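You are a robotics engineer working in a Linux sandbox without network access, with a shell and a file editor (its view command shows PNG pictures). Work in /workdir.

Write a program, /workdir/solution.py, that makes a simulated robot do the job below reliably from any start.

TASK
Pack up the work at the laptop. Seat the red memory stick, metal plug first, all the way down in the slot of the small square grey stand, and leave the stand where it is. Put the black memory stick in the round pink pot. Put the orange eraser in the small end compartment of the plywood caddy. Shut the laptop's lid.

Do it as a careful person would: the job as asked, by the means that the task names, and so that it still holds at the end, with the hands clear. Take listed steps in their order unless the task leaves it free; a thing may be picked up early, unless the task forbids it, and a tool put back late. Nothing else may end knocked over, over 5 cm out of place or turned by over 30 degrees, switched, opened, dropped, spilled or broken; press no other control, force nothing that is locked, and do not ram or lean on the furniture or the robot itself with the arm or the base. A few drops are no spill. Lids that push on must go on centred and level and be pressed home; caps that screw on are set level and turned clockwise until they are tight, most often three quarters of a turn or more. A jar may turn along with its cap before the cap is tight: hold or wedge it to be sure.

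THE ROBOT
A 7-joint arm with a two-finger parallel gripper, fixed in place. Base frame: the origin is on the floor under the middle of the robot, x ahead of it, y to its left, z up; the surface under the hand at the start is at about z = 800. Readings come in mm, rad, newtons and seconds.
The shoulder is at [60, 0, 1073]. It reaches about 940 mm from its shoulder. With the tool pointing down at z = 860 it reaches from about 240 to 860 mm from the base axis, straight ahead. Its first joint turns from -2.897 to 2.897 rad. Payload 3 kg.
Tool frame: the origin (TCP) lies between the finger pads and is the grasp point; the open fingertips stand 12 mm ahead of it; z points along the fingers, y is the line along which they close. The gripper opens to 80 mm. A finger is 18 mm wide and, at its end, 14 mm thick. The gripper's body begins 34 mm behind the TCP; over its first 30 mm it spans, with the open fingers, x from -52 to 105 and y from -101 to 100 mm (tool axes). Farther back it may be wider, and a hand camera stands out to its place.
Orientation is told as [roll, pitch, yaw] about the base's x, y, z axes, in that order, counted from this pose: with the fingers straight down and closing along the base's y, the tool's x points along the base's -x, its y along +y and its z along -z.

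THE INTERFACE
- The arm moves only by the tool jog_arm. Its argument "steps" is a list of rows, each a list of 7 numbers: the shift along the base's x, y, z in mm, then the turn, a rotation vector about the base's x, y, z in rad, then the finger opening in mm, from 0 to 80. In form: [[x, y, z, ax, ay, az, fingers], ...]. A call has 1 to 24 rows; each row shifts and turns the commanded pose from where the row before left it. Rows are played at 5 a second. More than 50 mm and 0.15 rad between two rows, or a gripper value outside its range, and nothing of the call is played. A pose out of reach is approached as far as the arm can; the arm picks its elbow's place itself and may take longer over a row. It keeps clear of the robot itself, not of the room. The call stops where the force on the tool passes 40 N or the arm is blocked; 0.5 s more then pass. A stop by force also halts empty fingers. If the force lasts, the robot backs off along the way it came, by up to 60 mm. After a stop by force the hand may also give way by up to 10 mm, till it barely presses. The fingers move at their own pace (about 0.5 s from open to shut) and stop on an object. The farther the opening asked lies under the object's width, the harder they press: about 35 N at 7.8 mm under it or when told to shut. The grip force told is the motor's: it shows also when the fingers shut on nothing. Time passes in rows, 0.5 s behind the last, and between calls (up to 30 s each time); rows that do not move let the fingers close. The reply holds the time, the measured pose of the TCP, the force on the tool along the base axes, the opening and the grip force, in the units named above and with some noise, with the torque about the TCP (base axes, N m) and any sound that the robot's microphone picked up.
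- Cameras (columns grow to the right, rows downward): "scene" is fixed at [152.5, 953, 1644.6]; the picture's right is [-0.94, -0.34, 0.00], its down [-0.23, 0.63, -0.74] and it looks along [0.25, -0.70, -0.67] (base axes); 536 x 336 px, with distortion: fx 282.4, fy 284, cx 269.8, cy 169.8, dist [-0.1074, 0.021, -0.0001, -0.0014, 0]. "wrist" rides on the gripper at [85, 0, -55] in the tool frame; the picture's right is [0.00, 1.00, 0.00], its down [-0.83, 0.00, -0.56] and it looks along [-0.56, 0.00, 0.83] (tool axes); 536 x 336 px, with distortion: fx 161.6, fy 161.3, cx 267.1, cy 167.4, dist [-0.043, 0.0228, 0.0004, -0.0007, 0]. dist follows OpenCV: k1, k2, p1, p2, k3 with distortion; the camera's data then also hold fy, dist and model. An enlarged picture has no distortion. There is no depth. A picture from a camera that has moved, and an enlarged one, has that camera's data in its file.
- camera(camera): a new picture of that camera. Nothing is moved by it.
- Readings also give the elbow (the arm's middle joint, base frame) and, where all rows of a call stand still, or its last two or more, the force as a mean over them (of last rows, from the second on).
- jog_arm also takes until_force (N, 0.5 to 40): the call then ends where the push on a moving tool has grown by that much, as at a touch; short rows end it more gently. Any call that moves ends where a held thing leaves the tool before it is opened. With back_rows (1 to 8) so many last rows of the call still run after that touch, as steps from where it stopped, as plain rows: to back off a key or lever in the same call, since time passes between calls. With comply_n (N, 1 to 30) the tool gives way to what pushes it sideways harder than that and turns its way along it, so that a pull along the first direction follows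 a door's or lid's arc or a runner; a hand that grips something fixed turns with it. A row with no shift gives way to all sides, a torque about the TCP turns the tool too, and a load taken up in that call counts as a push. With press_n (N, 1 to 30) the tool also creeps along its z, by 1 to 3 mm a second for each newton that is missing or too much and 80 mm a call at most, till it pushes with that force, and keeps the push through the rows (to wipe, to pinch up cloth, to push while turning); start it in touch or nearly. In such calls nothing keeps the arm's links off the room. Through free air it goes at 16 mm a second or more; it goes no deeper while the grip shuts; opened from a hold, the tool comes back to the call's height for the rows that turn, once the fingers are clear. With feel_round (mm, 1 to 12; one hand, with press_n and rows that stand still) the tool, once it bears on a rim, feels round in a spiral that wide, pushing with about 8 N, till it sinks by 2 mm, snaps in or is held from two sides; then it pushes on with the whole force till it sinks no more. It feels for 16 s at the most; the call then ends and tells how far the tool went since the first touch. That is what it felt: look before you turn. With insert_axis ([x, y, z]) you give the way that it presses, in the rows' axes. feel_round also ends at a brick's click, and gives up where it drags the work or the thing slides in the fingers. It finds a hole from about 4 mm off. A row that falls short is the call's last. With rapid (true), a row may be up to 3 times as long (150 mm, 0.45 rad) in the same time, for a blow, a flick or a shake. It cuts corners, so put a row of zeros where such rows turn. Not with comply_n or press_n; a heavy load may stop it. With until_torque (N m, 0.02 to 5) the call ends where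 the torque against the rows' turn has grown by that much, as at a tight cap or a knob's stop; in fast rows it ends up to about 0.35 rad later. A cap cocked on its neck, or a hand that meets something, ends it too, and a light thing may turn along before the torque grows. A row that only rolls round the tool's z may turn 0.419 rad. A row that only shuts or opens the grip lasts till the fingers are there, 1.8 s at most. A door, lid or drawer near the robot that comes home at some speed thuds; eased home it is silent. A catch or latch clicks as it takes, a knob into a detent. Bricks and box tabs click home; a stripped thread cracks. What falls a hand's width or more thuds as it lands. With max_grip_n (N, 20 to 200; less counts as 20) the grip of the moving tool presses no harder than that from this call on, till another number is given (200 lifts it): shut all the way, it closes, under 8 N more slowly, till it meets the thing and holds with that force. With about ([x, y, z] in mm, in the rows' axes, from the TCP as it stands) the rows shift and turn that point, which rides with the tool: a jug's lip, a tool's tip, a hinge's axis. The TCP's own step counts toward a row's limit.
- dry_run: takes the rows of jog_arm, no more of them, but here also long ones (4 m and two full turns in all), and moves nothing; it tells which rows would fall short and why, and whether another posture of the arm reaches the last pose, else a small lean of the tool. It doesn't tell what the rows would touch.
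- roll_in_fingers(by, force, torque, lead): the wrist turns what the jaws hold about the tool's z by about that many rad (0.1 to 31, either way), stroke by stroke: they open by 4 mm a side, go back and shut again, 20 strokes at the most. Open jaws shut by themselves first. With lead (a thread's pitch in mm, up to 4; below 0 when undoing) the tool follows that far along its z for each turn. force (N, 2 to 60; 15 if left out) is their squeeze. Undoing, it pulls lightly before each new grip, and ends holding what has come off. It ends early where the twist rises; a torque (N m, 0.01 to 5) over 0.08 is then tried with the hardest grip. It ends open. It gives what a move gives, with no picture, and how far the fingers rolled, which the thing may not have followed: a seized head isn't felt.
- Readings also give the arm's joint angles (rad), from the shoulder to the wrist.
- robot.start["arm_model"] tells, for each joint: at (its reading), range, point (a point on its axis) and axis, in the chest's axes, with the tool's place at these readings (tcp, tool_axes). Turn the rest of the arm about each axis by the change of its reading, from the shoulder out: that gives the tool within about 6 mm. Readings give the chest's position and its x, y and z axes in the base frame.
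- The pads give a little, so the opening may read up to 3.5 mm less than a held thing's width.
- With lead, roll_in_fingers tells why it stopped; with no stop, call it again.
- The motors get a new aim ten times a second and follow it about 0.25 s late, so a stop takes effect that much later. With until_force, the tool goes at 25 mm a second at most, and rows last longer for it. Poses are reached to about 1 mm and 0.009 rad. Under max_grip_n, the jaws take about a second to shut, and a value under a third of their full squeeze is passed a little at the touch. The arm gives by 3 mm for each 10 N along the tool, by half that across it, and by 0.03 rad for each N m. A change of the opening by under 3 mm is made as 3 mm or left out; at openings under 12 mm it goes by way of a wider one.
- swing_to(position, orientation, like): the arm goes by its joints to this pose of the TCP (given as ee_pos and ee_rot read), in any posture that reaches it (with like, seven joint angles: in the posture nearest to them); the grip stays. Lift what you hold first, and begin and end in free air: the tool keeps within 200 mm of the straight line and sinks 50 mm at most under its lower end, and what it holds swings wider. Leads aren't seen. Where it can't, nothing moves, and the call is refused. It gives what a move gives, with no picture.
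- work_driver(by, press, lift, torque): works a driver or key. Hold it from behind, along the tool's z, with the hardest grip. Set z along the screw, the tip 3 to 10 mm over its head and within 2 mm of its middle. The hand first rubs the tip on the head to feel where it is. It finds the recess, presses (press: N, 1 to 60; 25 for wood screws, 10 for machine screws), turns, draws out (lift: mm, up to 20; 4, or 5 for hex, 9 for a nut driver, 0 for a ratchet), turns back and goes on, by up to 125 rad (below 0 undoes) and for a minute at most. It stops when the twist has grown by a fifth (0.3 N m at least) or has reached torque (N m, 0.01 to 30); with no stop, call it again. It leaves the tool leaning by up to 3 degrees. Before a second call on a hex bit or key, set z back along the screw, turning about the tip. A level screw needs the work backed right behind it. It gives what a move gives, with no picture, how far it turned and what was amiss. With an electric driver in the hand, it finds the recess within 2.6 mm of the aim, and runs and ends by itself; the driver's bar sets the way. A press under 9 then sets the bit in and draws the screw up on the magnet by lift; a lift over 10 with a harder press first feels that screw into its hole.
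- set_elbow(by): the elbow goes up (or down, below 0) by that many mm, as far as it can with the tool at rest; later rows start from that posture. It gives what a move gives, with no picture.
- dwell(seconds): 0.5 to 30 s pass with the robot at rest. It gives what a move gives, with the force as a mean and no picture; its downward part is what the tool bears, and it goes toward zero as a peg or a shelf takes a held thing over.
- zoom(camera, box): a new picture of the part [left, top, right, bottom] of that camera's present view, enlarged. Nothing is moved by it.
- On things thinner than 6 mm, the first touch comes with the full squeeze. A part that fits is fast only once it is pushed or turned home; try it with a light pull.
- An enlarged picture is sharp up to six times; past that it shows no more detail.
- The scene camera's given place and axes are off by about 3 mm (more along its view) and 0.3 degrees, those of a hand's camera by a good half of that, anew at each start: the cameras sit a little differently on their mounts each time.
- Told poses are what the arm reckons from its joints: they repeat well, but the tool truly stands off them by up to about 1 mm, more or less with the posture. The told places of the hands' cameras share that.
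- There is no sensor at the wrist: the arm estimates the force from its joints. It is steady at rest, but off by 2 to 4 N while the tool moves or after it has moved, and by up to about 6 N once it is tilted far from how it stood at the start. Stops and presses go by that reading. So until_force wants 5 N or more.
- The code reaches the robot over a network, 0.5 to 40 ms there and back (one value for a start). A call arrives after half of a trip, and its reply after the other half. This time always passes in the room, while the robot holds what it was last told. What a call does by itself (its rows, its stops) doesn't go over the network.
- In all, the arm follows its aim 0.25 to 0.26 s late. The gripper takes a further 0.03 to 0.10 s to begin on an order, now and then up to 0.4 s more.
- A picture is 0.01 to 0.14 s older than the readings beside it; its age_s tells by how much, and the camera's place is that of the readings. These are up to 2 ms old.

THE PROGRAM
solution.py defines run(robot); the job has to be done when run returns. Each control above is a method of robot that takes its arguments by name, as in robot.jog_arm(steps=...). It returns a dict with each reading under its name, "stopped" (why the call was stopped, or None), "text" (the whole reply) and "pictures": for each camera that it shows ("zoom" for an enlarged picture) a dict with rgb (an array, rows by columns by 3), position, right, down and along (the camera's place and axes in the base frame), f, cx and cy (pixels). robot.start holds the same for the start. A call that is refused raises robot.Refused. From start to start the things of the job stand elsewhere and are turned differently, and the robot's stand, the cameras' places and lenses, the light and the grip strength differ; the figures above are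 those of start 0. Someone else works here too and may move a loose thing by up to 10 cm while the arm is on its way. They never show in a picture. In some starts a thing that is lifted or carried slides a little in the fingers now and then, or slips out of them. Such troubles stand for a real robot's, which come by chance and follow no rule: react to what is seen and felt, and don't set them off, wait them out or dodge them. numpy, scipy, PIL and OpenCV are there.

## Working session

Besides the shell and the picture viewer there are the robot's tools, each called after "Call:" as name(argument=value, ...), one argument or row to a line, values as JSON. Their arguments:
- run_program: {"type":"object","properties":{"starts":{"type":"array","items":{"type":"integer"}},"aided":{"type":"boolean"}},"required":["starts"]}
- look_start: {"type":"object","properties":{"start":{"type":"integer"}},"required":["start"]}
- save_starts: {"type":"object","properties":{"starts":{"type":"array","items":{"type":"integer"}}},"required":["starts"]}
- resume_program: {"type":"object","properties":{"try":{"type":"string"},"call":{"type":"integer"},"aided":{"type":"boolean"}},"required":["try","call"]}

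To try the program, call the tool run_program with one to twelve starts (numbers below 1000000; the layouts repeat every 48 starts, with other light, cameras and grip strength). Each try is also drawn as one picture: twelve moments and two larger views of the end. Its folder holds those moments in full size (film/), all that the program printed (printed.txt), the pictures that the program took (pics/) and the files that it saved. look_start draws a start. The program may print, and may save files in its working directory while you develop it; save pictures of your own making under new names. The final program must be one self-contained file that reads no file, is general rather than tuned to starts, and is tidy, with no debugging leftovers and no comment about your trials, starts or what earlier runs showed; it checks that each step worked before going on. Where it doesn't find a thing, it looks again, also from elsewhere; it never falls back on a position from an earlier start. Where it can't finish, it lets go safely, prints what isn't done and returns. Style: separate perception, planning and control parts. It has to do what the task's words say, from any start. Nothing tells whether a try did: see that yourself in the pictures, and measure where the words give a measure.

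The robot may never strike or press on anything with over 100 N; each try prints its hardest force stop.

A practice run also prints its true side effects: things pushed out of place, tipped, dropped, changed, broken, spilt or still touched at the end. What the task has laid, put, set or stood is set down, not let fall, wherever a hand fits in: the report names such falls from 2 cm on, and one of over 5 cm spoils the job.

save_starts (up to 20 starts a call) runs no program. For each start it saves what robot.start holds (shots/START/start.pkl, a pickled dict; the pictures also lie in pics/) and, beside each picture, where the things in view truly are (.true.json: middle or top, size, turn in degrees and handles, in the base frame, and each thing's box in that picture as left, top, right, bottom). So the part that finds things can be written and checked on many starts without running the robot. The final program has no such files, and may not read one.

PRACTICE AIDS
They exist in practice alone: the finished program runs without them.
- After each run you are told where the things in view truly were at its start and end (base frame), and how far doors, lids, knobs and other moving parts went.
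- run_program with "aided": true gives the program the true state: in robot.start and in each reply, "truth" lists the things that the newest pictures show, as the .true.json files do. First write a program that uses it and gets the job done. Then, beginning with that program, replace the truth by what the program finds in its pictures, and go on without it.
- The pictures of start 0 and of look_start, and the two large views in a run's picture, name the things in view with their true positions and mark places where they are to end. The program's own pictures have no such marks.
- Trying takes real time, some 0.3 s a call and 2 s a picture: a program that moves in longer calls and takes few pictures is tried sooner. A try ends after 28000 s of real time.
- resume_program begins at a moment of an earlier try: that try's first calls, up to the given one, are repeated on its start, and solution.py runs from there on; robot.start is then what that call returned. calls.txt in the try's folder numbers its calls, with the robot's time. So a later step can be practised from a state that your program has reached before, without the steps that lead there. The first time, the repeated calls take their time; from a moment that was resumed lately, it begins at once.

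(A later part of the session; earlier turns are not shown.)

Call:
run_program(
  starts=[64,87,34,28,96,97,98,99,100,101,102,103],
  aided=true,
)

```text
start 64: the program ran to its end; ended at 296 s after 200 calls; force stops 0; side effects: none; picture: runs/039_start64/film.png
truly, at the start (base frame, mm): red memory stick middle [396.0, 260.0, 804.0], turned -90.0 degrees; memory stick stand middle [424.0, 92.0, 808.0], turned 32.0 degrees; memory stick middle [376.0, 380.0, 804.0], turned -90.0 degrees; printed pot middle [400.0, 535.0, 822.0], turned 135.0 degrees; eraser middle [717.0, 69.0, 806.0], turned 159.0 degrees; plywood caddy middle [890.0, 183.0, 833.0], turned -87.0 degrees; laptop lid middle [631.0, -137.0, 919.0], turned to 100.0 degrees (shut 0.0, open 125.0); laptop middle [504.0, -137.0, 805.0], turned -90.0 degrees
truly, at the end (base frame, mm): red memory stick middle [425.0, 90.0, 830.0], turned 31.0 degrees; memory stick stand middle [424.0, 90.0, 808.0], turned 31.0 degrees; printed pot middle [399.0, 537.0, 822.0], turned 134.0 degrees; eraser middle [881.0, 68.0, 824.0], turned 69.0 degrees; plywood caddy middle [890.0, 183.0, 833.0], turned -87.0 degrees; laptop lid middle [504.0, -137.0, 813.0], turned to -0.0 degrees (shut 0.0, open 125.0); laptop middle [504.0, -137.0, 805.0], turned -90.0 degrees
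truly, parts that move: laptop lid turns from 0 (shut) to 125 (open) degrees: 100 at the start, -0 to 100 on the way, -0 at the end; pliers handle turns from 0 (shut) to 28 (open) degrees: 0 at the start, 0 to 0 on the way, 0 at the end
done

start 87: the program ran to its end; ended at 274 s after 178 calls; force stops 0; side effects: none; picture: runs/039_start87/film.png
truly, at the start (base frame, mm): red memory stick middle [379.0, 181.0, 804.0], turned -45.0 degrees; memory stick stand middle [406.0, 69.0, 808.0], turned -45.0 degrees; memory stick middle [280.0, 252.0, 804.0], turned -45.0 degrees; printed pot middle [213.0, 291.0, 822.0], turned -180.0 degrees; eraser middle [584.0, 208.0, 806.0], turned 19.0 degrees; plywood caddy middle [773.0, 490.0, 833.0], turned 135.0 degrees; laptop lid middle [826.0, 67.0, 919.0], turned to 100.0 degrees (shut 0.0, open 125.0); laptop middle [736.0, -22.0, 805.0], turned -45.0 degrees
truly, at the end (base frame, mm): red memory stick middle [407.0, 69.0, 830.0], turned 136.0 degrees; memory stick stand middle [407.0, 69.0, 808.0], turned -45.0 degrees; memory stick middle [208.0, 280.0, 828.0], turned -2.0 degrees; printed pot middle [211.0, 288.0, 822.0], turned -179.0 degrees; eraser middle [686.0, 564.0, 823.0], turned -32.0 degrees; plywood caddy middle [773.0, 490.0, 833.0], turned 135.0 degrees; laptop lid middle [736.0, -22.0, 813.0], turned to -0.0 degrees (shut 0.0, open 125.0); laptop middle [736.0, -22.0, 805.0], turned -45.0 degrees
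truly, parts that move: laptop lid turns from 0 (shut) to 125 (open) degrees: 100 at the start, -0 to 100 on the way, -0 at the end; pliers handle turns from 0 (shut) to 28 (open) degrees: 0 at the start, 0 to 0 on the way, 0 at the end; spray cleaner trigger turns from 0 (shut) to 20 (open) degrees: -0 at the start, -0 to -0 on the way, -0 at the end
done

start 34: the program ran to its end; ended at 250 s after 157 calls; force stops 0; side effects: none; picture: runs/039_start34/film.png
truly, at the start (base frame, mm): red memory stick middle [379.0, 181.0, 804.0], turned -45.0 degrees; memory stick stand middle [692.0, 243.0, 808.0], turned -5.0 degrees; memory stick middle [280.0, 252.0, 804.0], turned -45.0 degrees; printed pot middle [228.0, 414.0, 822.0], turned -52.0 degrees; eraser middle [564.0, 118.0, 806.0], turned 37.0 degrees; plywood caddy middle [733.0, 510.0, 833.0], turned 149.0 degrees; laptop lid middle [826.0, 67.0, 919.0], turned to 100.0 degrees (shut 0.0, open 125.0)
truly, at the end (base frame, mm): red memory stick middle [695.0, 245.0, 830.0], turned -5.0 degrees; memory stick stand middle [694.0, 245.0, 808.0], turned -5.0 degrees; memory stick middle [228.0, 404.0, 827.0], turned 14.0 degrees; printed pot middle [227.0, 411.0, 822.0], turned -53.0 degrees; eraser middle [628.0, 555.0, 810.0], turned -30.0 degrees; plywood caddy middle [733.0, 510.0, 833.0], turned 149.0 degrees; laptop lid middle [736.0, -23.0, 813.0], turned to -0.0 degrees (shut 0.0, open 125.0); laptop middle [736.0, -23.0, 805.0], turned -45.0 degrees
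truly, parts that move: laptop lid turns from 0 (shut) to 125 (open) degrees: 100 at the start, -0 to 100 on the way, -0 at the end; pliers handle turns from 0 (shut) to 28 (open) degrees: 0 at the start, 0 to 0 on the way, 0 at the end
done

start 28: the program ran to its end; ended at 247 s after 164 calls; force stops 0; side effects: none; picture: runs/039_start28/film.png
truly, at the start (base frame, mm): red memory stick middle [308.0, 181.0, 804.0], turned -45.0 degrees; memory stick stand middle [443.0, 82.0, 808.0], turned 51.0 degrees; memory stick middle [209.0, 252.0, 804.0], turned -45.0 degrees; printed pot middle [110.0, 478.0, 822.0], turned 57.0 degrees; eraser middle [581.0, 236.0, 806.0], turned 37.0 degrees; plywood caddy middle [688.0, 547.0, 833.0], turned -45.0 degrees; laptop lid middle [755.0, 67.0, 919.0], turned to 100.0 degrees (shut 0.0, open 125.0)
truly, at the end (base frame, mm): red memory stick middle [444.0, 83.0, 830.0], turned -128.0 degrees; memory stick stand middle [444.0, 83.0, 808.0], turned 51.0 degrees; memory stick middle [120.0, 477.0, 828.0], turned -104.0 degrees; printed pot middle [111.0, 478.0, 822.0], turned 57.0 degrees; eraser middle [767.0, 465.0, 810.0], turned 92.0 degrees; plywood caddy middle [688.0, 547.0, 833.0], turned -45.0 degrees; laptop lid middle [665.0, -23.0, 813.0], turned to -0.0 degrees (shut 0.0, open 125.0); laptop middle [665.0, -23.0, 805.0], turned -45.0 degrees
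truly, parts that move: laptop lid turns from 0 (shut) to 125 (open) degrees: 100 at the start, -0 to 100 on the way, -0 at the end; pliers handle turns from 0 (shut) to 28 (open) degrees: 0 at the start, 0 to 0 on the way, 0 at the end; spray cleaner trigger turns from 0 (shut) to 20 (open) degrees: -0 at the start, -0 to -0 on the way, -0 at the end
done

start 96: the program ran to its end; ended at 361 s after 239 calls; force stops 0; side effects: eraser was let fall 2 cm into its place; picture: runs/039_start96/film.png
truly, at the start (base frame, mm): red memory stick middle [346.0, 310.0, 804.0], turned -90.0 degrees; memory stick stand middle [351.0, 156.0, 808.0], turned 12.0 degrees; memory stick middle [326.0, 430.0, 804.0], turned -90.0 degrees; printed pot middle [307.0, 589.0, 822.0], turned -47.0 degrees; eraser middle [664.0, 174.0, 806.0], turned 14.0 degrees; plywood caddy middle [838.0, 163.0, 833.0], turned -88.0 degrees; laptop lid middle [581.0, -86.0, 919.0], turned to 100.0 degrees (shut 0.0, open 125.0)
truly, at the end (base frame, mm): red memory stick middle [354.0, 155.0, 830.0], turned 13.0 degrees; memory stick stand middle [354.0, 155.0, 808.0], turned 13.0 degrees; memory stick middle [301.0, 596.0, 829.0], turned -122.0 degrees; printed pot middle [307.0, 589.0, 822.0], turned -47.0 degrees; eraser middle [831.0, 49.0, 810.0], turned -90.0 degrees; plywood caddy middle [838.0, 163.0, 833.0], turned -88.0 degrees; laptop lid middle [454.0, -86.0, 813.0], turned to -0.0 degrees (shut 0.0, open 125.0); laptop middle [454.0, -86.0, 805.0], turned -90.0 degrees
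truly, parts that move: laptop lid turns from 0 (shut) to 125 (open) degrees: 100 at the start, -0 to 100 on the way, -0 at the end; pliers handle turns from 0 (shut) to 28 (open) degrees: 0 at the start, 0 to 0 on the way, 0 at the end
done

start 97: the program ran to its end; ended at 306 s after 204 calls; force stops 1, the hardest at 40 N; side effects: none; picture: runs/039_start97/film.png
truly, at the start (base frame, mm): red memory stick middle [238.0, 252.0, 804.0], turned -45.0 degrees; memory stick stand middle [518.0, 274.0, 808.0], turned 126.0 degrees; memory stick middle [139.0, 322.0, 804.0], turned -45.0 degrees; printed pot middle [250.0, 342.0, 822.0], turned -143.0 degrees; eraser middle [539.0, 376.0, 806.0], turned -152.0 degrees; plywood caddy middle [618.0, 618.0, 833.0], turned -45.0 degrees; laptop lid middle [684.0, 138.0, 919.0], turned to 100.0 degrees (shut 0.0, open 125.0); laptop middle [595.0, 48.0, 805.0], turned -45.0 degrees
truly, at the end (base frame, mm): red memory stick middle [518.0, 271.0, 830.0], turned -54.0 degrees; memory stick stand middle [518.0, 271.0, 808.0], turned 125.0 degrees; printed pot middle [248.0, 340.0, 822.0], turned -144.0 degrees; eraser middle [688.0, 527.0, 810.0], turned -85.0 degrees; plywood caddy middle [618.0, 618.0, 833.0], turned -45.0 degrees; laptop lid middle [595.0, 48.0, 813.0], turned to -0.0 degrees (shut 0.0, open 125.0); laptop middle [595.0, 48.0, 805.0], turned -45.0 degrees
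truly, parts that move: laptop lid turns from 0 (shut) to 125 (open) degrees: 100 at the start, -0 to 100 on the way, -0 at the end; pliers handle turns from 0 (shut) to 28 (open) degrees: 0 at the start, 0 to 0 on the way, 0 at the end
done

start 98: the program ran to its end; ended at 320 s after 203 calls; force stops 0; side effects: none; picture: runs/039_start98/film.png
truly, at the start (base frame, mm): red memory stick middle [308.0, 181.0, 804.0], turned -45.0 degrees; memory stick stand middle [462.0, 178.0, 808.0], turned 170.0 degrees; memory stick middle [209.0, 252.0, 804.0], turned -45.0 degrees; printed pot middle [25.0, 419.0, 822.0], turned 68.0 degrees; eraser middle [596.0, 449.0, 806.0], turned -55.0 degrees; plywood caddy middle [759.0, 470.0, 833.0], turned 134.0 degrees; laptop lid middle [755.0, 67.0, 919.0], turned to 100.0 degrees (shut 0.0, open 125.0)
truly, at the end (base frame, mm): red memory stick middle [464.0, 178.0, 830.0], turned 170.0 degrees; memory stick stand middle [464.0, 178.0, 808.0], turned 170.0 degrees; printed pot middle [24.0, 413.0, 822.0], turned 71.0 degrees; eraser middle [661.0, 531.0, 835.0], turned -63.0 degrees; plywood caddy middle [759.0, 470.0, 833.0], turned 134.0 degrees; laptop lid middle [665.0, -23.0, 813.0], turned to -0.0 degrees (shut 0.0, open 125.0); laptop middle [665.0, -23.0, 805.0], turned -45.0 degrees
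truly, parts that move: laptop lid turns from 0 (shut) to 125 (open) degrees: 100 at the start, -0 to 100 on the way, -0 at the end; pliers handle turns from 0 (shut) to 28 (open) degrees: 0 at the start, 0 to 0 on the way, 0 at the end; spray cleaner trigger turns from 0 (shut) to 20 (open) degrees: -0 at the start, -0 to -0 on the way, -0 at the end
done

start 99: the program ran to its end; ended at 328 s after 225 calls; force stops 0; side effects: none; picture: runs/039_start99/film.png
truly, at the start (base frame, mm): red memory stick middle [273.0, 216.0, 804.0], turned -45.0 degrees; memory stick stand middle [350.0, 23.0, 808.0], turned 117.0 degrees; memory stick middle [174.0, 287.0, 804.0], turned -45.0 degrees; printed pot middle [84.0, 339.0, 822.0], turned 49.0 degrees; eraser middle [607.0, 444.0, 806.0], turned -52.0 degrees; plywood caddy middle [653.0, 583.0, 833.0], turned -45.0 degrees; laptop lid middle [720.0, 103.0, 919.0], turned to 100.0 degrees (shut 0.0, open 125.0); full white filament spool middle [389.0, 771.0, 1273.0], turned -45.0 degrees
truly, at the end (base frame, mm): red memory stick middle [351.0, 23.0, 830.0], turned -63.0 degrees; memory stick stand middle [351.0, 22.0, 808.0], turned 116.0 degrees; memory stick middle [78.0, 340.0, 822.0], turned -110.0 degrees; printed pot middle [79.0, 339.0, 822.0], turned 48.0 degrees; eraser middle [728.0, 497.0, 824.0], turned -61.0 degrees; plywood caddy middle [653.0, 583.0, 833.0], turned -45.0 degrees; laptop lid middle [630.0, 13.0, 813.0], turned to -0.0 degrees (shut 0.0, open 125.0); laptop middle [630.0, 13.0, 805.0], turned -45.0 degrees
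truly, parts that move: laptop lid turns from 0 (shut) to 125 (open) degrees: 100 at the start, -0 to 100 on the way, -0 at the end; pliers handle turns from 0 (shut) to 28 (open) degrees: 0 at the start, 0 to 0 on the way, 0 at the end
done

start 100: the program ran to its end; ended at 282 s after 184 calls; force stops 0; side effects: none; picture: runs/039_start100/film.png
truly, at the start (base frame, mm): red memory stick middle [308.0, 181.0, 804.0], turned -45.0 degrees; memory stick stand middle [480.0, 134.0, 808.0], turned -167.0 degrees; memory stick middle [209.0, 252.0, 804.0], turned -45.0 degrees; printed pot middle [153.0, 445.0, 822.0], turned -38.0 degrees; eraser middle [721.0, 361.0, 806.0], turned -27.0 degrees; plywood caddy middle [688.0, 547.0, 833.0], turned -45.0 degrees; laptop lid middle [755.0, 67.0, 919.0], turned to 100.0 degrees (shut 0.0, open 125.0)
truly, at the end (base frame, mm): red memory stick middle [481.0, 135.0, 830.0], turned 13.0 degrees; memory stick stand middle [481.0, 135.0, 808.0], turned -167.0 degrees; printed pot middle [147.0, 454.0, 822.0], turned -27.0 degrees; eraser middle [754.0, 451.0, 824.0], turned 117.0 degrees; plywood caddy middle [688.0, 547.0, 833.0], turned -45.0 degrees; laptop lid middle [665.0, -23.0, 813.0], turned to -0.0 degrees (shut 0.0, open 125.0); laptop middle [665.0, -23.0, 805.0], turned -45.0 degrees
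truly, parts that move: laptop lid turns from 0 (shut) to 125 (open) degrees: 100 at the start, -0 to 100 on the way, -0 at the end; pliers handle turns from 0 (shut) to 28 (open) degrees: 0 at the start, 0 to 0 on the way, 0 at the end; spray cleaner trigger turns from 0 (shut) to 20 (open) degrees: -0 at the start, -0 to -0 on the way, -0 at the end
done

start 101: the program ran to its end; ended at 271 s after 179 calls; force stops 1, the hardest at 40 N; side effects: none; picture: runs/039_start101/film.png
truly, at the start (base frame, mm): red memory stick middle [308.0, 181.0, 804.0], turned -45.0 degrees; memory stick stand middle [328.0, 316.0, 808.0], turned -137.0 degrees; memory stick middle [209.0, 252.0, 804.0], turned -45.0 degrees; printed pot middle [151.0, 492.0, 822.0], turned -121.0 degrees; eraser middle [547.0, 176.0, 806.0], turned 82.0 degrees; plywood caddy middle [688.0, 547.0, 833.0], turned -45.0 degrees; laptop lid middle [755.0, 67.0, 919.0], turned to 100.0 degrees (shut 0.0, open 125.0); full white filament spool middle [424.0, 736.0, 1273.0], turned -45.0 degrees; sponge middle [304.0, 488.0, 816.0]
truly, at the end (base frame, mm): red memory stick middle [330.0, 317.0, 830.0], turned -138.0 degrees; memory stick stand middle [330.0, 317.0, 808.0], turned -135.0 degrees; printed pot middle [150.0, 492.0, 822.0], turned -119.0 degrees; eraser middle [762.0, 460.0, 823.0], turned 109.0 degrees; plywood caddy middle [688.0, 547.0, 833.0], turned -45.0 degrees; laptop lid middle [665.0, -23.0, 813.0], turned to -0.0 degrees (shut 0.0, open 125.0); laptop middle [665.0, -23.0, 805.0], turned -45.0 degrees
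truly, parts that move: laptop lid turns from 0 (shut) to 125 (open) degrees: 100 at the start, -0 to 100 on the way, -0 at the end; pliers handle turns from 0 (shut) to 28 (open) degrees: 0 at the start, 0 to 0 on the way, 0 at the end; spray cleaner trigger turns from 0 (shut) to 20 (open) degrees: -0 at the start, -0 to -0 on the way, -0 at the end
done

start 102: the program ran to its end; ended at 272 s after 177 calls; force stops 1, the hardest at 40 N; side effects: eraser was let fall 2 cm into its place; picture: runs/039_start102/film.png
truly, at the start (base frame, mm): red memory stick middle [273.0, 216.0, 804.0], turned -45.0 degrees; memory stick stand middle [589.0, 346.0, 808.0], turned -81.0 degrees; memory stick middle [174.0, 287.0, 804.0], turned -45.0 degrees; printed pot middle [59.0, 588.0, 822.0], turned -85.0 degrees; eraser middle [479.0, 278.0, 806.0], turned -141.0 degrees; plywood caddy middle [680.0, 477.0, 833.0], turned 138.0 degrees; laptop lid middle [720.0, 102.0, 919.0], turned to 100.0 degrees (shut 0.0, open 125.0)
truly, at the end (base frame, mm): red memory stick middle [589.0, 345.0, 830.0], turned -81.0 degrees; memory stick stand middle [589.0, 344.0, 808.0], turned -81.0 degrees; memory stick middle [52.0, 591.0, 822.0], turned -117.0 degrees; printed pot middle [54.0, 590.0, 822.0], turned -85.0 degrees; eraser middle [591.0, 548.0, 810.0], turned -180.0 degrees; plywood caddy middle [680.0, 477.0, 833.0], turned 138.0 degrees; laptop lid middle [630.0, 13.0, 813.0], turned to -0.0 degrees (shut 0.0, open 125.0); laptop middle [630.0, 13.0, 805.0], turned -45.0 degrees
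truly, parts that move: laptop lid turns from 0 (shut) to 125 (open) degrees: 100 at the start, -0 to 100 on the way, -0 at the end; pliers handle turns from 0 (shut) to 28 (open) degrees: 0 at the start, 0 to 0 on the way, 0 at the end; spray cleaner trigger turns from 0 (shut) to 20 (open) degrees: -0 at the start, -0 to -0 on the way, -0 at the end
done

start 103: the program ran to its end; ended at 310 s after 197 calls; force stops 0; side effects: none; picture: runs/039_start103/film.png
truly, at the start (base frame, mm): red memory stick middle [238.0, 322.0, 804.0], turned -45.0 degrees; memory stick stand middle [259.0, 202.0, 808.0], turned 163.0 degrees; memory stick middle [139.0, 393.0, 804.0], turned -45.0 degrees; printed pot middle [35.0, 629.0, 822.0], turned 161.0 degrees; eraser middle [613.0, 462.0, 806.0], turned -75.0 degrees; plywood caddy middle [618.0, 688.0, 833.0], turned -45.0 degrees; laptop lid middle [684.0, 209.0, 919.0], turned to 100.0 degrees (shut 0.0, open 125.0)
truly, at the end (base frame, mm): red memory stick middle [259.0, 205.0, 830.0], turned -17.0 degrees; memory stick stand middle [258.0, 205.0, 808.0], turned 163.0 degrees; memory stick middle [30.0, 630.0, 822.0], turned -133.0 degrees; printed pot middle [32.0, 630.0, 822.0], turned 160.0 degrees; eraser middle [695.0, 605.0, 810.0], turned -85.0 degrees; plywood caddy middle [618.0, 688.0, 833.0], turned -45.0 degrees; laptop lid middle [595.0, 119.0, 813.0], turned to -0.0 degrees (shut 0.0, open 125.0); laptop middle [595.0, 119.0, 805.0], turned -45.0 degrees
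truly, parts that move: laptop lid turns from 0 (shut) to 125 (open) degrees: 100 at the start, -0 to 100 on the way, -0 at the end; pliers handle turns from 0 (shut) to 28 (open) degrees: 0 at the start, 0 to 0 on the way, 0 at the end; spray cleaner trigger turns from 0 (shut) to 20 (open) degrees: -0 at the start, -0 to -0 on the way, -0 at the end
done
```

```bash
cd /workdir && python3 dev/sum.py 039 12; grep -h -E "PRESSED|NOT HOME|STOP" runs/039_*/log.txt | cut -c1-220
```

```text
== 039_start28 tries 1 [247|164] END [] cpu 30.11
   [53|44] plan_red_upright NOWAY the hand has no room
   [53|44] plan_relocation cost 2+1 gaps 45 45 mid z 4
   [145|106] plan_black_into_pot cost 7+9 gaps 10 55 mid z 47
== 039_start34 tries 1 [250|157] END [] cpu 28.2
== 039_start64 tries 1 [296|200] END [] cpu 35.97
   [166|118] plan_eraser_into_caddy NOWAY the hand has no room
   [166|118] plan_relocation cost 3+2 gaps 9 47 mid z 6
   [222|151] STOP swing_to the held thing left the tool; the commanded pose is now the measured one [1.6, -2.2, -1.8] [0.12, 0.74, 0.06, 1.14, 0.52, 1.25, -0.95] [0.01, 0.82
   [222|151] heard thud
   [222|151] put_eraser NOWAY the eraser slipped out of the fingers 
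   [235|168] v045_inspect_eraser NONE
== 039_start87 tries 1 [274|178] END [] cpu 36.48
   [128|92] plan_black_into_pot NOWAY the hand has no room
   [128|92] plan_relocation cost 2+1 gaps 13 18 mid z 4
   [190|132] MOVED eraser [584.0, 208.0, 806.0] [535.0, 179.0, 806.0]
   [192|134] v037_confirms_eraser DOUBT
   [192|134] put_eraser NOWAY the eraser has been moved 
   [201|140] v039_inspect_eraser NONE
== 039_start96 tries 1 [361|239] END [] cpu 38.95
   [104|74] STOP jog_arm stopped in row 1: the held thing left the tool; the commanded pose is now the measured one [-0.5, 0.5, -0.3] [0.52, -0.3, -0.03, 2.94, -0.01, 0.5, -
   [105|75] seat_red_stick NOWAY the red stick slipped out of the fingers 
   [106|77] v025_inspect_red NONE
   [157|111] seat_red_stick NOWAY the red stick slipped out of the fingers 
   [158|112] STOP swing_to the held thing left the tool; the commanded pose is now the measured one [0.4, 1.6, -0.8] [0.52, -0.3, -0.04, 2.94, -0.02, 0.5, -1.29] [0.52, -0.3
   [160|115] plan_red_upright NOWAY the arm can't reach it
   [160|115] plan_relocation cost 2+2 gaps 17 35 mid z 4
== 039_start97 tries 1 [306|204] END [] cpu 37.56
   [54|44] plan_red_upright NOWAY the hand has no room
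   [54|44] plan_relocation cost 3+2 gaps 22 46 mid z 4
   [70|53] STOP swing_to the held thing left the tool; the commanded pose is now the measured one [-0.6, -0.6, 0.7] [1.56, -0.25, -0.82, 2.95, -0.5, 0.42, -0.1] [1.48, -0.23
   [70|53] seat_red_stick NOWAY the red stick slipped out of the fingers 
   [90|66] STOP swing_to the held thing left the tool; the commanded pose is now the measured one [1.6, -2.7, -3.1] [0.36, -0.12, 0.06, 2.71, 1.14, 0.94, -0.16] [-0.02, 0.13
   [90|66] seat_red_stick NOWAY the red stick slipped out of the fingers 
   [94|69] v023_inspect_red NONE
   [96|72] v025_inspect_red err [-1.7, 2.7, -1.0] -179.6
   [106|79] STOP jog_arm stopped in row 3: the held thing left the tool; the commanded pose is now the measured one [-0.6, -2.4, 0.4] [0.82, 0.39, 0.18, 2.35, -1.06, 1.04, -
   [106|79] seat_red_stick NOWAY the red stick slipped out of the fingers 
   [108|81] v027_inspect_red err [-2.7, 1.9, 0.0] -180.0
   [122|90] STOP swing_to the held thing left the tool; the commanded pose is now the measured one [-0.8, -2.2, -2.4] [0.8, 0.25, 0.15, 2.35, -0.69, 1.18, -1.93] [0.78, 0.26
   ... 15
== 039_start98 tries 1 [320|203] END [] cpu 40.78
   [63|50] plan_red_upright NOWAY the hand has no room
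   [63|50] plan_relocation cost 2+1 gaps 45 45 mid z 4
   [166|117] plan_black_into_pot cost 7+9 gaps 10 55 mid z 47
   [190|132] MOVED printed pot [25.0, 419.0, 822.0] [24.0, 413.0, 822.0]
   [211|146] plan_eraser_into_caddy NOWAY the hand has no room
   [211|146] plan_relocation cost 4+3 gaps 23 22 mid z 6
   [249|169] plan_eraser_into_caddy cost 0+18 gaps 16 7 mid z 50
== 039_start99 tries 1 [328|225] END [] cpu 41.8
   [54|44] plan_red_upright NOWAY the hand has no room
   [54|44] plan_relocation cost 2+1 gaps 45 45 mid z 4
   [69|53] STOP swing_to the held thing left the tool; the commanded pose is now the measured one [-1.3, 0.8, 1.8] [0.72, -0.15, -0.01, 2.83, -0.22, 0.57, -0.66] [0.71, -0.1
   [69|53] seat_red_stick NOWAY the red stick slipped out of the fingers 
   [114|84] STOP swing_to the held thing left the tool; the commanded pose is now the measured one [-3.6, 1.9, -0.4] [0.47, -0.22, 0.12, 2.75, -0.02, 0.78, -0.18] [0.44, -0.
   [114|84] seat_red_stick NOWAY the red stick slipped out of the fingers 
   [116|86] v026_inspect_red NONE
   [160|120] plan_black_into_pot NOWAY the hand has no room
   [160|120] plan_relocation cost 2+1 gaps 11 20 mid z 4
   [170|126] STOP swing_to the held thing left the tool; the commanded pose is now the measured one [-1.0, -0.7, 3.2] [1.06, -0.01, 0.06, 2.69, 0.17, 0.89, 0.19] [1.08, 0.03
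   [170|126] put_black_stick NOWAY the black stick slipped out of the fingers 
   [224|169] plan_eraser_into_caddy NOWAY the hand has no room
== 039_start100 tries 1 [282|184] END [] cpu 35.85
   [65|48] plan_red_upright NOWAY the hand has no room
   [65|48] plan_relocation cost 2+1 gaps 18 18 mid z 4
   [162|111] plan_black_into_pot cost 8+9 gaps 9 55 mid z 47
   [188|128] MOVED printed pot [153.0, 445.0, 822.0] [147.0, 454.0, 822.0]
   [201|138] plan_eraser_into_caddy NOWAY the hand has no room
   [201|138] plan_relocation cost 5+3 gaps 19 11 mid z 6
   [208|141] MOVED eraser [721.0, 361.0, 806.0] [677.0, 316.0, 806.0]
   [208|142] v036_confirms_eraser DOUBT
   [208|142] put_eraser NOWAY the eraser has been moved 
   [210|143] MOVED eraser [677.0, 316.0, 806.0] [666.0, 305.0, 806.0]
   [214|147] v038_inspect_eraser NONE
== 039_start101 tries 1 [271|179] END [] cpu 35.11
   [54|43] plan_red_upright NOWAY the hand has no room
   [54|43] plan_relocation cost 2+1 gaps 45 45 mid z 4
   [147|106] plan_black_into_pot cost 7+9 gaps 11 55 mid z 47
   [202|141] STOP swing_to the held thing left the tool; the commanded pose is now the measured one [-1.2, -2.4, -1.6] [0.66, 0.54, -0.09, 1.89, -0.51, 1.27, -0.57] [0.62, 0
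   [202|141] put_eraser NOWAY the eraser slipped out of the fingers 
   [268|176] STOP jog_arm stopped in row 14: the force on the tool passed its limit at 40 N (the readings are from after the stop); the  [0.0, -0.8, -1.3] [-0.05, 0.4, -0.08
== 039_start102 tries 1 [272|177] END [] cpu 30.59
   [57|45] plan_red_upright NOWAY the hand has no room
   [57|45] plan_relocation cost 2+1 gaps 45 41 mid z 4
   [76|57] STOP jog_arm stopped in row 8: the force on the tool passed its limit at 40 N (the readings are from after the stop); the c [-0.2, 0.2, 1.4] [0.56, 0.09, 0.0, 2.7
   [159|114] plan_black_into_pot cost 4+9 gaps 31 55 mid z 47
== 039_start103 tries 1 [310|197] END [] cpu 37.01
   [190|130] plan_eraser_into_caddy NOWAY the hand has no room
   [190|130] plan_relocation cost 0+2 gaps 34 39 mid z 6
   [236|156] MOVED eraser [425.0, 290.0, 806.0] [484.0, 307.0, 806.0]
   [236|157] v037_confirms_eraser DOUBT
   [236|157] put_eraser NOWAY the eraser has been moved 
   [245|164] v039_inspect_eraser NONE
[202|141] STOP swing_to the held thing left the tool; the commanded pose is now the measured one [-1.2, -2.4, -1.6] [0.66, 0.54, -0.09, 1.89, -0.51, 1.27, -0.57] [0.62, 0.52, -0.06, 1.83, -0.39, 1.18, -0.12] [0.66, 0.52,
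[268|176] STOP jog_arm stopped in row 14: the force on the tool passed its limit at 40 N (the readings are from after the stop); the  [0.0, -0.8, -1.3] [-0.05, 0.4, -0.08, 2.22, 0.22, 0.47, -1.1] [-0.06, 0.42, -0.07, 2.2
[76|57] STOP jog_arm stopped in row 8: the force on the tool passed its limit at 40 N (the readings are from after the stop); the c [-0.2, 0.2, 1.4] [0.56, 0.09, 0.0, 2.77, -0.75, 0.3, -1.08] [0.56, 0.12, -0.01, 2.77, -0
[222|151] STOP swing_to the held thing left the tool; the commanded pose is now the measured one [1.6, -2.2, -1.8] [0.12, 0.74, 0.06, 1.14, 0.52, 1.25, -0.95] [0.01, 0.82, 0.08, 1.04, 0.51, 1.2, -1.18] [-0.04, 0.89, 0.03
[104|74] STOP jog_arm stopped in row 1: the held thing left the tool; the commanded pose is now the measured one [-0.5, 0.5, -0.3] [0.52, -0.3, -0.03, 2.94, -0.01, 0.5, -1.29] [0.52, -0.3, -0.03, 2.94, -0.01, 0.5, -1.29]
[158|112] STOP swing_to the held thing left the tool; the commanded pose is now the measured one [0.4, 1.6, -0.8] [0.52, -0.3, -0.04, 2.94, -0.02, 0.5, -1.29] [0.52, -0.3, -0.04, 2.94, -0.02, 0.5, -1.29] [0.81, -0.33, -0
[70|53] STOP swing_to the held thing left the tool; the commanded pose is now the measured one [-0.6, -0.6, 0.7] [1.56, -0.25, -0.82, 2.95, -0.5, 0.42, -0.1] [1.48, -0.23, -0.77, 2.92, -0.41, 0.42, -0.58] [1.52, -0.23, -
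[90|66] STOP swing_to the held thing left the tool; the commanded pose is now the measured one [1.6, -2.7, -3.1] [0.36, -0.12, 0.06, 2.71, 1.14, 0.94, -0.16] [-0.02, 0.13, 0.23, 2.62, 1.17, 1.16, 0.29] [-0.11, 0.19, 0.27
[106|79] STOP jog_arm stopped in row 3: the held thing left the tool; the commanded pose is now the measured one [-0.6, -2.4, 0.4] [0.82, 0.39, 0.18, 2.35, -1.06, 1.04, -0.44] [0.82, 0.28, 0.22, 2.37, -0.98, 1.09, -0.51]
[122|90] STOP swing_to the held thing left the tool; the commanded pose is now the measured one [-0.8, -2.2, -2.4] [0.8, 0.25, 0.15, 2.35, -0.69, 1.18, -1.93] [0.78, 0.26, 0.12, 2.3, -0.5, 1.26, -2.57] [0.82, 0.26, 0.07,
[303|201] STOP jog_arm stopped in row 13: the force on the tool passed its limit at 40 N (the readings are from after the stop); the  [0.6, -0.8, 0.8] [0.08, 0.26, -0.08, 2.48, 0.22, 0.36, -0.98] [0.08, 0.28, -0.07, 2.48
[69|53] STOP swing_to the held thing left the tool; the commanded pose is now the measured one [-1.3, 0.8, 1.8] [0.72, -0.15, -0.01, 2.83, -0.22, 0.57, -0.66] [0.71, -0.16, -0.02, 2.82, -0.27, 0.56, -0.84] [0.62, -0.18, 
[114|84] STOP swing_to the held thing left the tool; the commanded pose is now the measured one [-3.6, 1.9, -0.4] [0.47, -0.22, 0.12, 2.75, -0.02, 0.78, -0.18] [0.44, -0.31, -0.18, 2.87, -0.17, 0.75, -0.17] [0.43, -0.38,
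[170|126] STOP swing_to the held thing left the tool; the commanded pose is now the measured one [-1.0, -0.7, 3.2] [1.06, -0.01, 0.06, 2.69, 0.17, 0.89, 0.19] [1.08, 0.03, 0.13, 2.57, -0.16, 0.93, -0.23] [1.06, 0.05, 0.2
```

```bash
cd /workdir && sed -n 1,40p runs/039_start102/log.txt | cut -c1-330; sed -n 44,62p runs/039_start102/calls.txt | cut -c1-260; cat src/60_arm.py src/61_hand.py
```

```text
[0|3] bench (np.float64(44.8), 954)
[18|22] bench (np.float64(44.8), 949)
[28|25] v012_inspect_laptop_ err [3.2, -1.1, 0.0] -0.2 lid 99.0
[33|29] v013_inspect_caddy err [1.7, 0.8, 0.0] -0.0
[41|33] v014_inspect_pot err [-0.3, -1.2, 0.0] 0.0
[46|36] v015_inspect_stand err [0.2, -1.2, -0.0] -0.3
[48|38] v016_inspect_eraser err [0.1, -1.1, 0.0] -0.2
[52|41] v017_inspect_black err [0.2, -0.2, 0.0] 0.1
[54|43] v018_inspect_red err [0.5, 0.1, 0.0] -0.2
[57|45] v019_inspect_red err [0.3, 0.2, 0.0] -0.3
[57|45] plan_red_upright NOWAY the hand has no room
[57|45] plan_relocation cost 2+1 gaps 45 41 mid z 4
[76|57] STOP jog_arm stopped in row 8: the force on the tool passed its limit at 40 N (the readings are from after the stop); the c [-0.2, 0.2, 1.4] [0.56, 0.09, 0.0, 2.77, -0.75, 0.3, -1.08] [0.56, 0.12, -0.01, 2.77, -0.78, 0.29, -1.04] 0
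[76|57] let go red stick [0.23, 0.07, -0.11]
[83|62] v021_inspect_red err [-1.0, -0.4, 0.0] 0.1
[83|62] plan_red_upright cost 0+1 gaps 12 13 mid z 25
[104|75] let go red stick [0.46, -0.16, -0.37]
[111|80] v023_inspect_red err [-0.4, -0.6, 0.0] 0.1
[115|83] v024_inspect_stand err [0.4, -0.5, -0.0] -0.3
[115|83] plan_red_into_stand cost 0+0 gaps 55 22 mid z 29
[133|96] v027_lean_in_ [0.08, -9.15] -0.05 z 857.0 lag [0.15, -0.06]
[143|103] lean_in [-1, 1, 0] sank 5.4
[143|103] entered 5.4 lag [-0.46, -0.02]
[146|104] heard snap
[146|104] pushed 11.0 None
[146|104] let go red stick [-0.17, -0.97, 1.0]
[152|108] v028_depth_seen_ 11.6
[152|108] is_home snap True
[152|108] seat_red_stick DONE
[156|111] v029_inspect_pot err [-0.5, -1.1, 0.0] 0.0
[159|114] v030_inspect_black err [0.1, 0.1, 0.0] 0.3
[159|114] plan_black_into_pot cost 4+9 gaps 31 55 mid z 47
[183|129] let go black stick [0.23, 0.11, -0.49]
[192|135] put_black_stick DONE
[199|139] v034_inspect_caddy err [3.1, 0.8, 0.0] 0.3
[203|142] v035_inspect_eraser err [-0.2, -1.3, 0.0] -0.5
[203|142] plan_eraser_into_caddy cost 2+9 gaps 20 6 mid z 34
[227|155] let go eraser [0.73, 0.02, 0.43]
[237|162] put_eraser DONE
[244|166] v039_inspect_laptop_ err [2.6, -0.5, 0.0] -0.0 lid 99.0
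44 56.9 s swing_to
45 56.9 s zoom
46 60.5 s jog_arm
47 61.9 s swing_to
48 63.3 s swing_to
49 63.3 s zoom
50 65.6 s jog_arm
51 67.0 s jog_arm
52 68.1 s jog_arm
53 69.8 s swing_to
54 71.4 s swing_to
55 72.3 s swing_to
56 74.4 s jog_arm
57 76.4 s jog_arm
58 77.9 s jog_arm
59 79.3 s jog_arm
60 81.6 s jog_arm
61 83.1 s swing_to
62 83.1 s zoom


# ======================================================================================
# Control
# ======================================================================================

class Arm:
    """The robot's controls. It keeps track of the commanded pose, from which all rows are counted."""
    ROWS_IN_CALL, TURN_IN_ROW = 24, 0.1

    def __init__(self, robot):
        self.robot, self.sounds = robot, ""
        self._read(robot.start)
        self.aim, self.opening = self.tool, self.width
        first = self.picture("wrist")
        self.lens, self.camera_offset, self.wood = Lens.of(first), np.zeros(3), wood_colour([first])

    def _read(self, reply):
        attitude = Rotation.from_euler("xyz", reply["ee_rot"]).as_matrix() @ TOOL_DOWN
        self.tool = Pose(np.array(reply["ee_pos"], float), attitude)
        self.joints = np.array(reply["joint angles"], float)
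        self.width = float(reply["width"])

    def _call(self, control, **arguments):
        try:
            reply = getattr(self.robot, control)(**arguments)
        except self.robot.Refused as refusal:
            raise NoWay(f"the robot refused to move ({refusal})")
        if "ee_pos" in reply:
            self._read(reply)
        self.sounds += str(reply.get("heard") or "")
        return reply

    def follow(self, path, **options):
        """Plays one row for each pose of the path. Tells whether the tool got to its end."""
        for begin in range(0, len(path.p), self.ROWS_IN_CALL):
            part = path[begin:begin + self.ROWS_IN_CALL]
            places, attitudes = np.vstack([self.aim.p, part.p]), np.concatenate([self.aim.R[None], part.R])
            turns = rotvec(attitudes[1:] @ np.swapaxes(attitudes[:-1], 1, 2))
            rows = np.c_[np.diff(places, axis=0), turns, np.full(len(turns), self.opening)]
            reply = self._call("jog_arm", steps=rows.tolist(), **options)
            if reply["stopped"]:
                on_line = "on the row's line" in reply["stopped"]
                self.aim = nearest_on(Pose(places, attitudes), self.tool.p) if on_line else self.tool
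                return False
            self.aim = part[-1]
        return True

    def line(self, goal, step=15.0, **options):
        """Goes straight to a pose. Tells whether the tool got there."""
        distance, angle = self.aim.gap(goal)
        rows = int(np.ceil(max(distance / step, angle / self.TURN_IN_ROW, 1)))
        return self.follow(self.aim.towards(goal, np.arange(1, rows + 1) / rows), **options)

    def shift(self, by, step=15.0, **options):
        return self.line(self.aim.shifted(by), step, **options)

    def rest(self, rows=2):
        self.follow(self.aim.towards(self.aim, np.zeros(rows)))

    def set_opening(self, opening):
        if abs(opening - self.opening) > 0.5:
            self.opening = float(opening)
            self.rest(3)

    def swing(self, joints):
        """Goes to a nearby posture, by rows if a swing is refused. Tells whether the arm got there."""
        tool, _ = arm_frames(joints)
        angles = Rotation.from_matrix(tool.R @ TOOL_DOWN).as_euler("xyz")
        try:
            reply = self._call("swing_to", position=tool.p.tolist(), orientation=angles.tolist(), like=joints.tolist())
        except NoWay:
            way = np.linspace(self.joints, joints, 2 + int(np.abs(joints - self.joints).sum() / 0.045))
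            return self.follow(arm_frames(way[1:])[0]) and np.abs(self.joints - joints).max() < 0.35
        self.aim = self.tool if reply["stopped"] else tool
        return not reply["stopped"]

    def picture(self, camera):
        return self._call("camera", camera=camera)["pictures"][camera]

    def calibrate(self, shots):
        """Learns the hand camera's offset and colours from wide pictures, each with the fingers' opening."""
        self.wood = wood_colour([picture for picture, _ in shots])
        offsets = [camera_offset(View(*shot)) for shot in shots if shot[1] > WIDE_OPEN / 2]
        self.camera_offset = np.median(offsets or [self.camera_offset], 0)

    def view(self, picture, opening):
        return View(picture, opening, self.camera_offset, self.wood)

    def photo(self):
        return self.view(self.picture("wrist"), self.width)

    def close_up(self, point, radius):
        """An enlarged picture from the hand's camera that shows this much round a point."""
        box = self.lens.window((self.tool @ CAMERA_IN_TOOL).local(point), radius)
        return self.view(self._call("zoom", camera="wrist", box=box.tolist())["pictures"]["zoom"], self.width)


def nearest_on(path, point):
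    """The pose on a path that lies nearest to a point."""
    steps = np.diff(path.p, axis=0)
    shares = np.clip(dot(point - path.p[:-1], steps) / np.maximum(dot(steps, steps), 1e-9), 0, 1)
    k = norm(path.p[:-1] + shares[:, None] * steps - point).argmin()
    return path[k].towards(path[k + 1], shares[k:k + 1])[0]


class Hand:
    """Takes the tool through the scene, picks things up and lets go of them, and knows what it holds."""

    def __init__(self, arm, scene):
        self.arm, self.scene, self.load = arm, scene, None

    def space(self):
        return Space(self.scene, self.arm.width, self.load)

    def check_hold(self):
        """Notes the loss of a thing that has slipped out."""
        if self.load and self.arm.width < self.load.width - 5:
            name, self.load = self.load.shape.name, None
            self.scene.leads[name] = [self.arm.tool.p]
            raise Setback(f"the {name} slipped out of the fingers")

    def travel(self, reach):
        """Goes to where the straight way into a pose begins."""
        for joints in in_short_legs([self.arm.joints] + self.space().route(self.arm.joints, reach.joints)):
            arrived = self.arm.swing(joints)
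            self.check_hold()
            if not arrived:
                self.scene.barred.append(joints)
                raise NoWay("the arm didn't get through")

    def move_in(self, reach, slack, short_by=0.0):
        """Goes feelingly down the straight way into a pose. A touch within the slack of its end counts as arrival,
        and is told by False."""
        goal = reach.tool.shifted(short_by * UP)
        arrived = self.arm.line(goal, step=6, until_force=8)
        self.check_hold()
        if not arrived and norm(self.arm.tool.p - goal.p) > slack:
            self.move_out(reach)
            raise NoWay("the hand met something on its way in")
        return arrived

    def move_out(self, reach):
        """Leaves by the way in, wherever along it the tool has got."""
        way = unit(reach.way_out)
        rest = (reach.entry.p - self.arm.aim.p) @ way
        if not self.arm.shift(rest * way, step=8, until_force=12):
            self.arm.line(reach.entry, step=4)
        self.check_hold()

    def take(self, reach, load):
        """From the beginning of the way in: grips a thing and lifts it."""
        if not self.move_in(reach, slack=3.5):
            self.arm.shift(1.2 * UP)
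        self.arm.set_opening(0)
        if not -3.5 < self.arm.width - load.width < 2:
            self.arm.set_opening(open_for(load.width))
            self.move_out(reach)
            raise NoWay(f"the jaws didn't close on the {load.shape.name}")
        self.load = load
        del self.scene.poses[load.shape.name]
        self.arm.line(reach.entry)
        self.check_hold()

    def let_go(self, reach, opening):
        """Eases the jaws open and leaves. Tells the pose in which the thing was let go."""
        pose = self.arm.tool @ self.load.in_tool
        self.scene.leads[self.load.shape.name], self.load = [pose.p], None
        self.arm.set_opening(min(self.arm.width + 3, opening))
        self.arm.set_opening(opening)
        self.move_out(reach)
        return pose

    def set_down(self, reach):
        """Lowers the load until the bench bears it, and lets go."""
        name = self.load.shape.name
        self.travel(reach)
        if self.move_in(reach, slack=8, short_by=6):
            self.arm.shift(-16 * UP, step=1, until_force=5)
        self.check_hold()
        self.scene.put(name, self.let_go(reach, open_for(self.load.width)))

    def get_empty(self):
        """Sets down whatever is held on a free spot of the bench."""
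        self.check_hold()
        if self.load:
            held_by_its_end = abs(self.load.in_tool.R[2, 0]) > 0.75 and self.load.shape is not ERASER
            plan = plan_stand_up if held_by_its_end else plan_lay_down
            self.set_down(plan(self.scene, self.load, self.arm.joints))

    def give_up_load(self):
        """The last resort: lowers the load where the hand is, until something bears it, and lets go."""
        above = self.arm.aim
        self.arm.shift((TABLE - above.p[2]) * UP, step=5, until_force=5)
        self.arm.set_opening(min(self.arm.width + 10, WIDE_OPEN))
        self.scene.leads[self.load.shape.name], self.load = [self.arm.tool.p], None
        self.arm.line(above, until_force=12)
```

```bash
cd /workdir && cat src/62_scout.py; cat src/10_head.py | head -60
```

```text
class Scout:
    """Moves the hand's camera about to find things, and keeps the scene up to date."""
    # For each loose thing the height of its middle, the radius to take in, the camera's distances and its slants.
    LOOKS = {"caddy": (50, 160, [320, 370], (14, 26, 0, 38)), "pot": (25, 50, [200, 240], (0, 12, 24, 36))}
    SMALL_LOOK = (8, 45, [200, 240], (0, 12, 24, 36))
    SWEEP = ((0, 55), (-32, 0), (5, 0), (42, 0))      # azimuth from the bench's direction, and pitch, in degrees

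    def __init__(self, hand):
        self.hand, self.arm, self.scene = hand, hand.arm, hand.scene
        self.doubted, self.trusted = set(), set()
        self.overview, self.mapped = [], set()

    # ----- the room -----

    def sweep(self, direction):
        """Pictures of the wall and the bench, with their openings: an empty hand takes each with its fingers open
        and shut, so that they hide nothing."""
        shots = []
        for azimuth, pitch in rad(self.SWEEP):
            with suppress(NoWay):
                self.hand.travel(plan_survey(self.hand.space(), direction + azimuth, self.arm.joints, pitch))
            openings = [WIDE_OPEN, 0] if self.arm.opening > WIDE_OPEN / 2 else [0, WIDE_OPEN]
            for opening in [self.arm.opening] if self.hand.load else openings:
                self.arm.set_opening(opening)
                shots.append((self.arm.picture("wrist"), self.arm.width))
        return shots

    def survey(self):
        """Finds the bench, the laptop and every loose thing that shows, and maps what else is in the way."""
        bench = find_bench([View(self.arm.picture("scene")), self.arm.photo()])
        first = bench.yaw if bench else 0.0
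        direction, laptop = first, None
        for next_try in rad([50, -50, 0]):
            shots = self.sweep(direction)
            self.arm.calibrate(shots)
            self.overview = [self.arm.view(*shot) for shot in shots]
            bench = find_bench(self.overview)
            laptop = spot_laptop(self.overview, bench) if bench else None
            if laptop and abs(wrap(bench.yaw - direction)) < rad(15):
                break
            direction = bench.yaw if laptop else first + next_try
        if laptop is None:
            raise NotFound("the bench with the laptop was not found")
        self.scene.poses.update(bench=bench, laptop=laptop)
        self._map()
        self.scene.leads = {name: likely_spots(self.overview, name, bench) for name in SPOT_MARKS}
        for name in ("laptop", "caddy", "pot", "stand", "eraser", "black stick", "red stick"):
            with suppress(NoWay):
                self.inspect_laptop() if name == "laptop" else self.inspect(name, far_and_wide=False)
        self._map()

    def _map(self):
        """Maps as clutter whatever the overview shows besides the things found so far."""
        scene = self.scene
        scene.wall_fittings, self.mapped = [], self.mapped | set(scene.poses)
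        scene.plan, scene.wall_fittings = map_bench(self.overview, scene), map_wall(self.overview, scene)

    # ----- loose things -----

    def look_at(self, point, radius, distances, slants):
        ring = point + radius * level(np.arange(8) * np.pi / 4)
        headings = heading(point - SHOULDER) + rad([0, -70, 70])
        self.hand.travel(plan_look(self.hand.space(), ring, distances, slants, headings, self.arm.joints))
        return self.arm.close_up(point, 1.1 * radius + 18)

    def _whereabouts(self, name, far_and_wide):
        """Points at which to look for a thing: where it is expected, then what ever wider searches turn up."""
        bench = self.scene.poses["bench"]
        for lead in self.scene.leads.get(name, []):
            yield lead
            spots = likely_spots([self.arm.photo()], name, bench)
            yield from sorted(spots, key=lambda spot: norm(spot - lead))[:2]
        if far_and_wide:
            for aside in rad([0, 18]):
                views = [self.arm.view(*shot) for shot in self.sweep(bench.yaw + aside)]
                yield from likely_spots(views, name, bench, 4)
            yield from likely_spots([View(self.arm.picture("scene"))], name, bench, 2)

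    def inspect(self, name, far_and_wide=True):
        """Finds a loose thing exactly, from close by."""
        height, radius, distances, slants = self.LOOKS.get(name, self.SMALL_LOOK)
        before, tried = self.scene.poses.get(name), []
        for point in self._whereabouts(name, far_and_wide):
            point = np.r_[point[:2], TABLE + height]
            again = sum(norm(point - other) < 20 for other in tried)
            tried.append(point)
            if again >= len(slants):
                continue
            try:
                view = self.look_at(point, radius, distances, np.roll(slants, -2 * again - again // 2))
            except NoWay:
                continue
            pose = find_loose(view, name, point, 0.8 * radius, self.scene)
            if pose:
                unmoved = before and norm(before.p - pose.p) < 3
                self.trusted = self.trusted | {name} if unmoved and name in self.doubted else self.trusted - {name}
                self.doubted.discard(name)
                self.scene.put(name, pose)
                if far_and_wide and name not in self.mapped:
                    self._map()
                return pose
        raise NotFound(f"the {name} was not found")

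    def confirms(self, name):
        """A last look from where the hand is: does the thing still lie where it was found? One that was doubted
        before, and then found unmoved, is trusted this once."""
        pose, (height, radius, *_) = self.scene.poses[name], self.LOOKS.get(name, self.SMALL_LOOK)
        view = self.arm.close_up(np.r_[pose.p[:2], max(pose.p[2], TABLE + height)], radius + 5)
        if is_still_at(view, name, pose) or name in self.trusted:
            self.trusted.discard(name)
            return True
        self.doubted.add(name)
        return False

    def sees_inside(self, name, container, point, radius, shows_thing):
        """Looks down into a container, from several sides if need be, for a thing that has left the hand near it."""
        released = name in self.mapped and name not in self.scene.poses
        if not released or norm((self.scene.leads[name][0] - self.scene.poses[container].place(point))[:2]) > 120:
            return False
        for slants in ((0, 12), (14, 0), (24, 12)):
            pose = self.scene.poses[container]
            if shows_thing(self.look_at(pose.place(point), radius, [200, 240], slants), pose):
                return True
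            self.inspect(container)
        return False

    # ----- the laptop -----

    def inspect_laptop(self):
        """Measures the laptop's pose and its lid's angle."""
        laptop = self.scene.poses["laptop"]
        lid_edge = lid_frame(laptop, self.scene.lid_angle).place(np.stack(grid([LAPTOP_DEPTH], LAPTOP_SIDES, [0]), -1))
        outline = np.vstack([laptop_base_box(laptop).corners()[1::2], lid_edge])
        from_front = laptop.yaw + rad([0, -20, 20, -40, 40])
        for slants in ((20, 28, 12, 36), (36, 44), (12, 0)):
            look = plan_look(self.hand.space(), outline, [400, 460, 520], slants, from_front, self.arm.joints)
            self.hand.travel(look)
            view = self.arm.photo()
            pose = fit_laptop(view, spot_laptop([view], self.scene.poses["bench"]) or laptop)
            if pose:
                self.scene.poses["laptop"], self.scene.lid_angle = pose, find_lid_angle(view, pose)
                return
        raise NotFound("the laptop was not found")
"""Pack up the work at the laptop.

The red memory stick is seated in its stand, the black one goes into the pot, the eraser
into the end compartment of the caddy, and the laptop's lid is shut.

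Parts: geometry, the robot's model, perception, planning, control, and the job itself.
Lengths are in mm and angles in rad, in the robot's base frame unless a name says otherwise.
"""
from contextlib import suppress
from dataclasses import dataclass, field, replace
from functools import cached_property
from itertools import product

import cv2
import numpy as np
from scipy import ndimage
from scipy.optimize import least_squares
from scipy.sparse.csgraph import dijkstra
from scipy.spatial.transform import Rotation

# ======================================================================================
# Geometry
# ======================================================================================

TABLE = 800.0
UP = np.array([0.0, 0.0, 1.0])
TOOL_DOWN = np.diag([-1.0, 1.0, -1.0])
rad = np.radians


def dot(a, b):
    return (a * b).sum(-1)


def norm(v):
    return np.linalg.norm(v, axis=-1)


def unit(v):
    return v / norm(v)[..., None]


def wrap(angle, period=2 * np.pi):
    return (angle + period / 2) % period - period / 2


def turn(axis, angle):
    """Rotation matrix (or matrices) about an axis."""
    return Rotation.from_rotvec(np.asarray(angle, float)[..., None] * np.asarray(axis, float)).as_matrix()


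def turn_x(angle):
    return turn([1, 0, 0], angle)


def turn_y(angle):
    return turn([0, 1, 0], angle)


def turn_z(angle):
```

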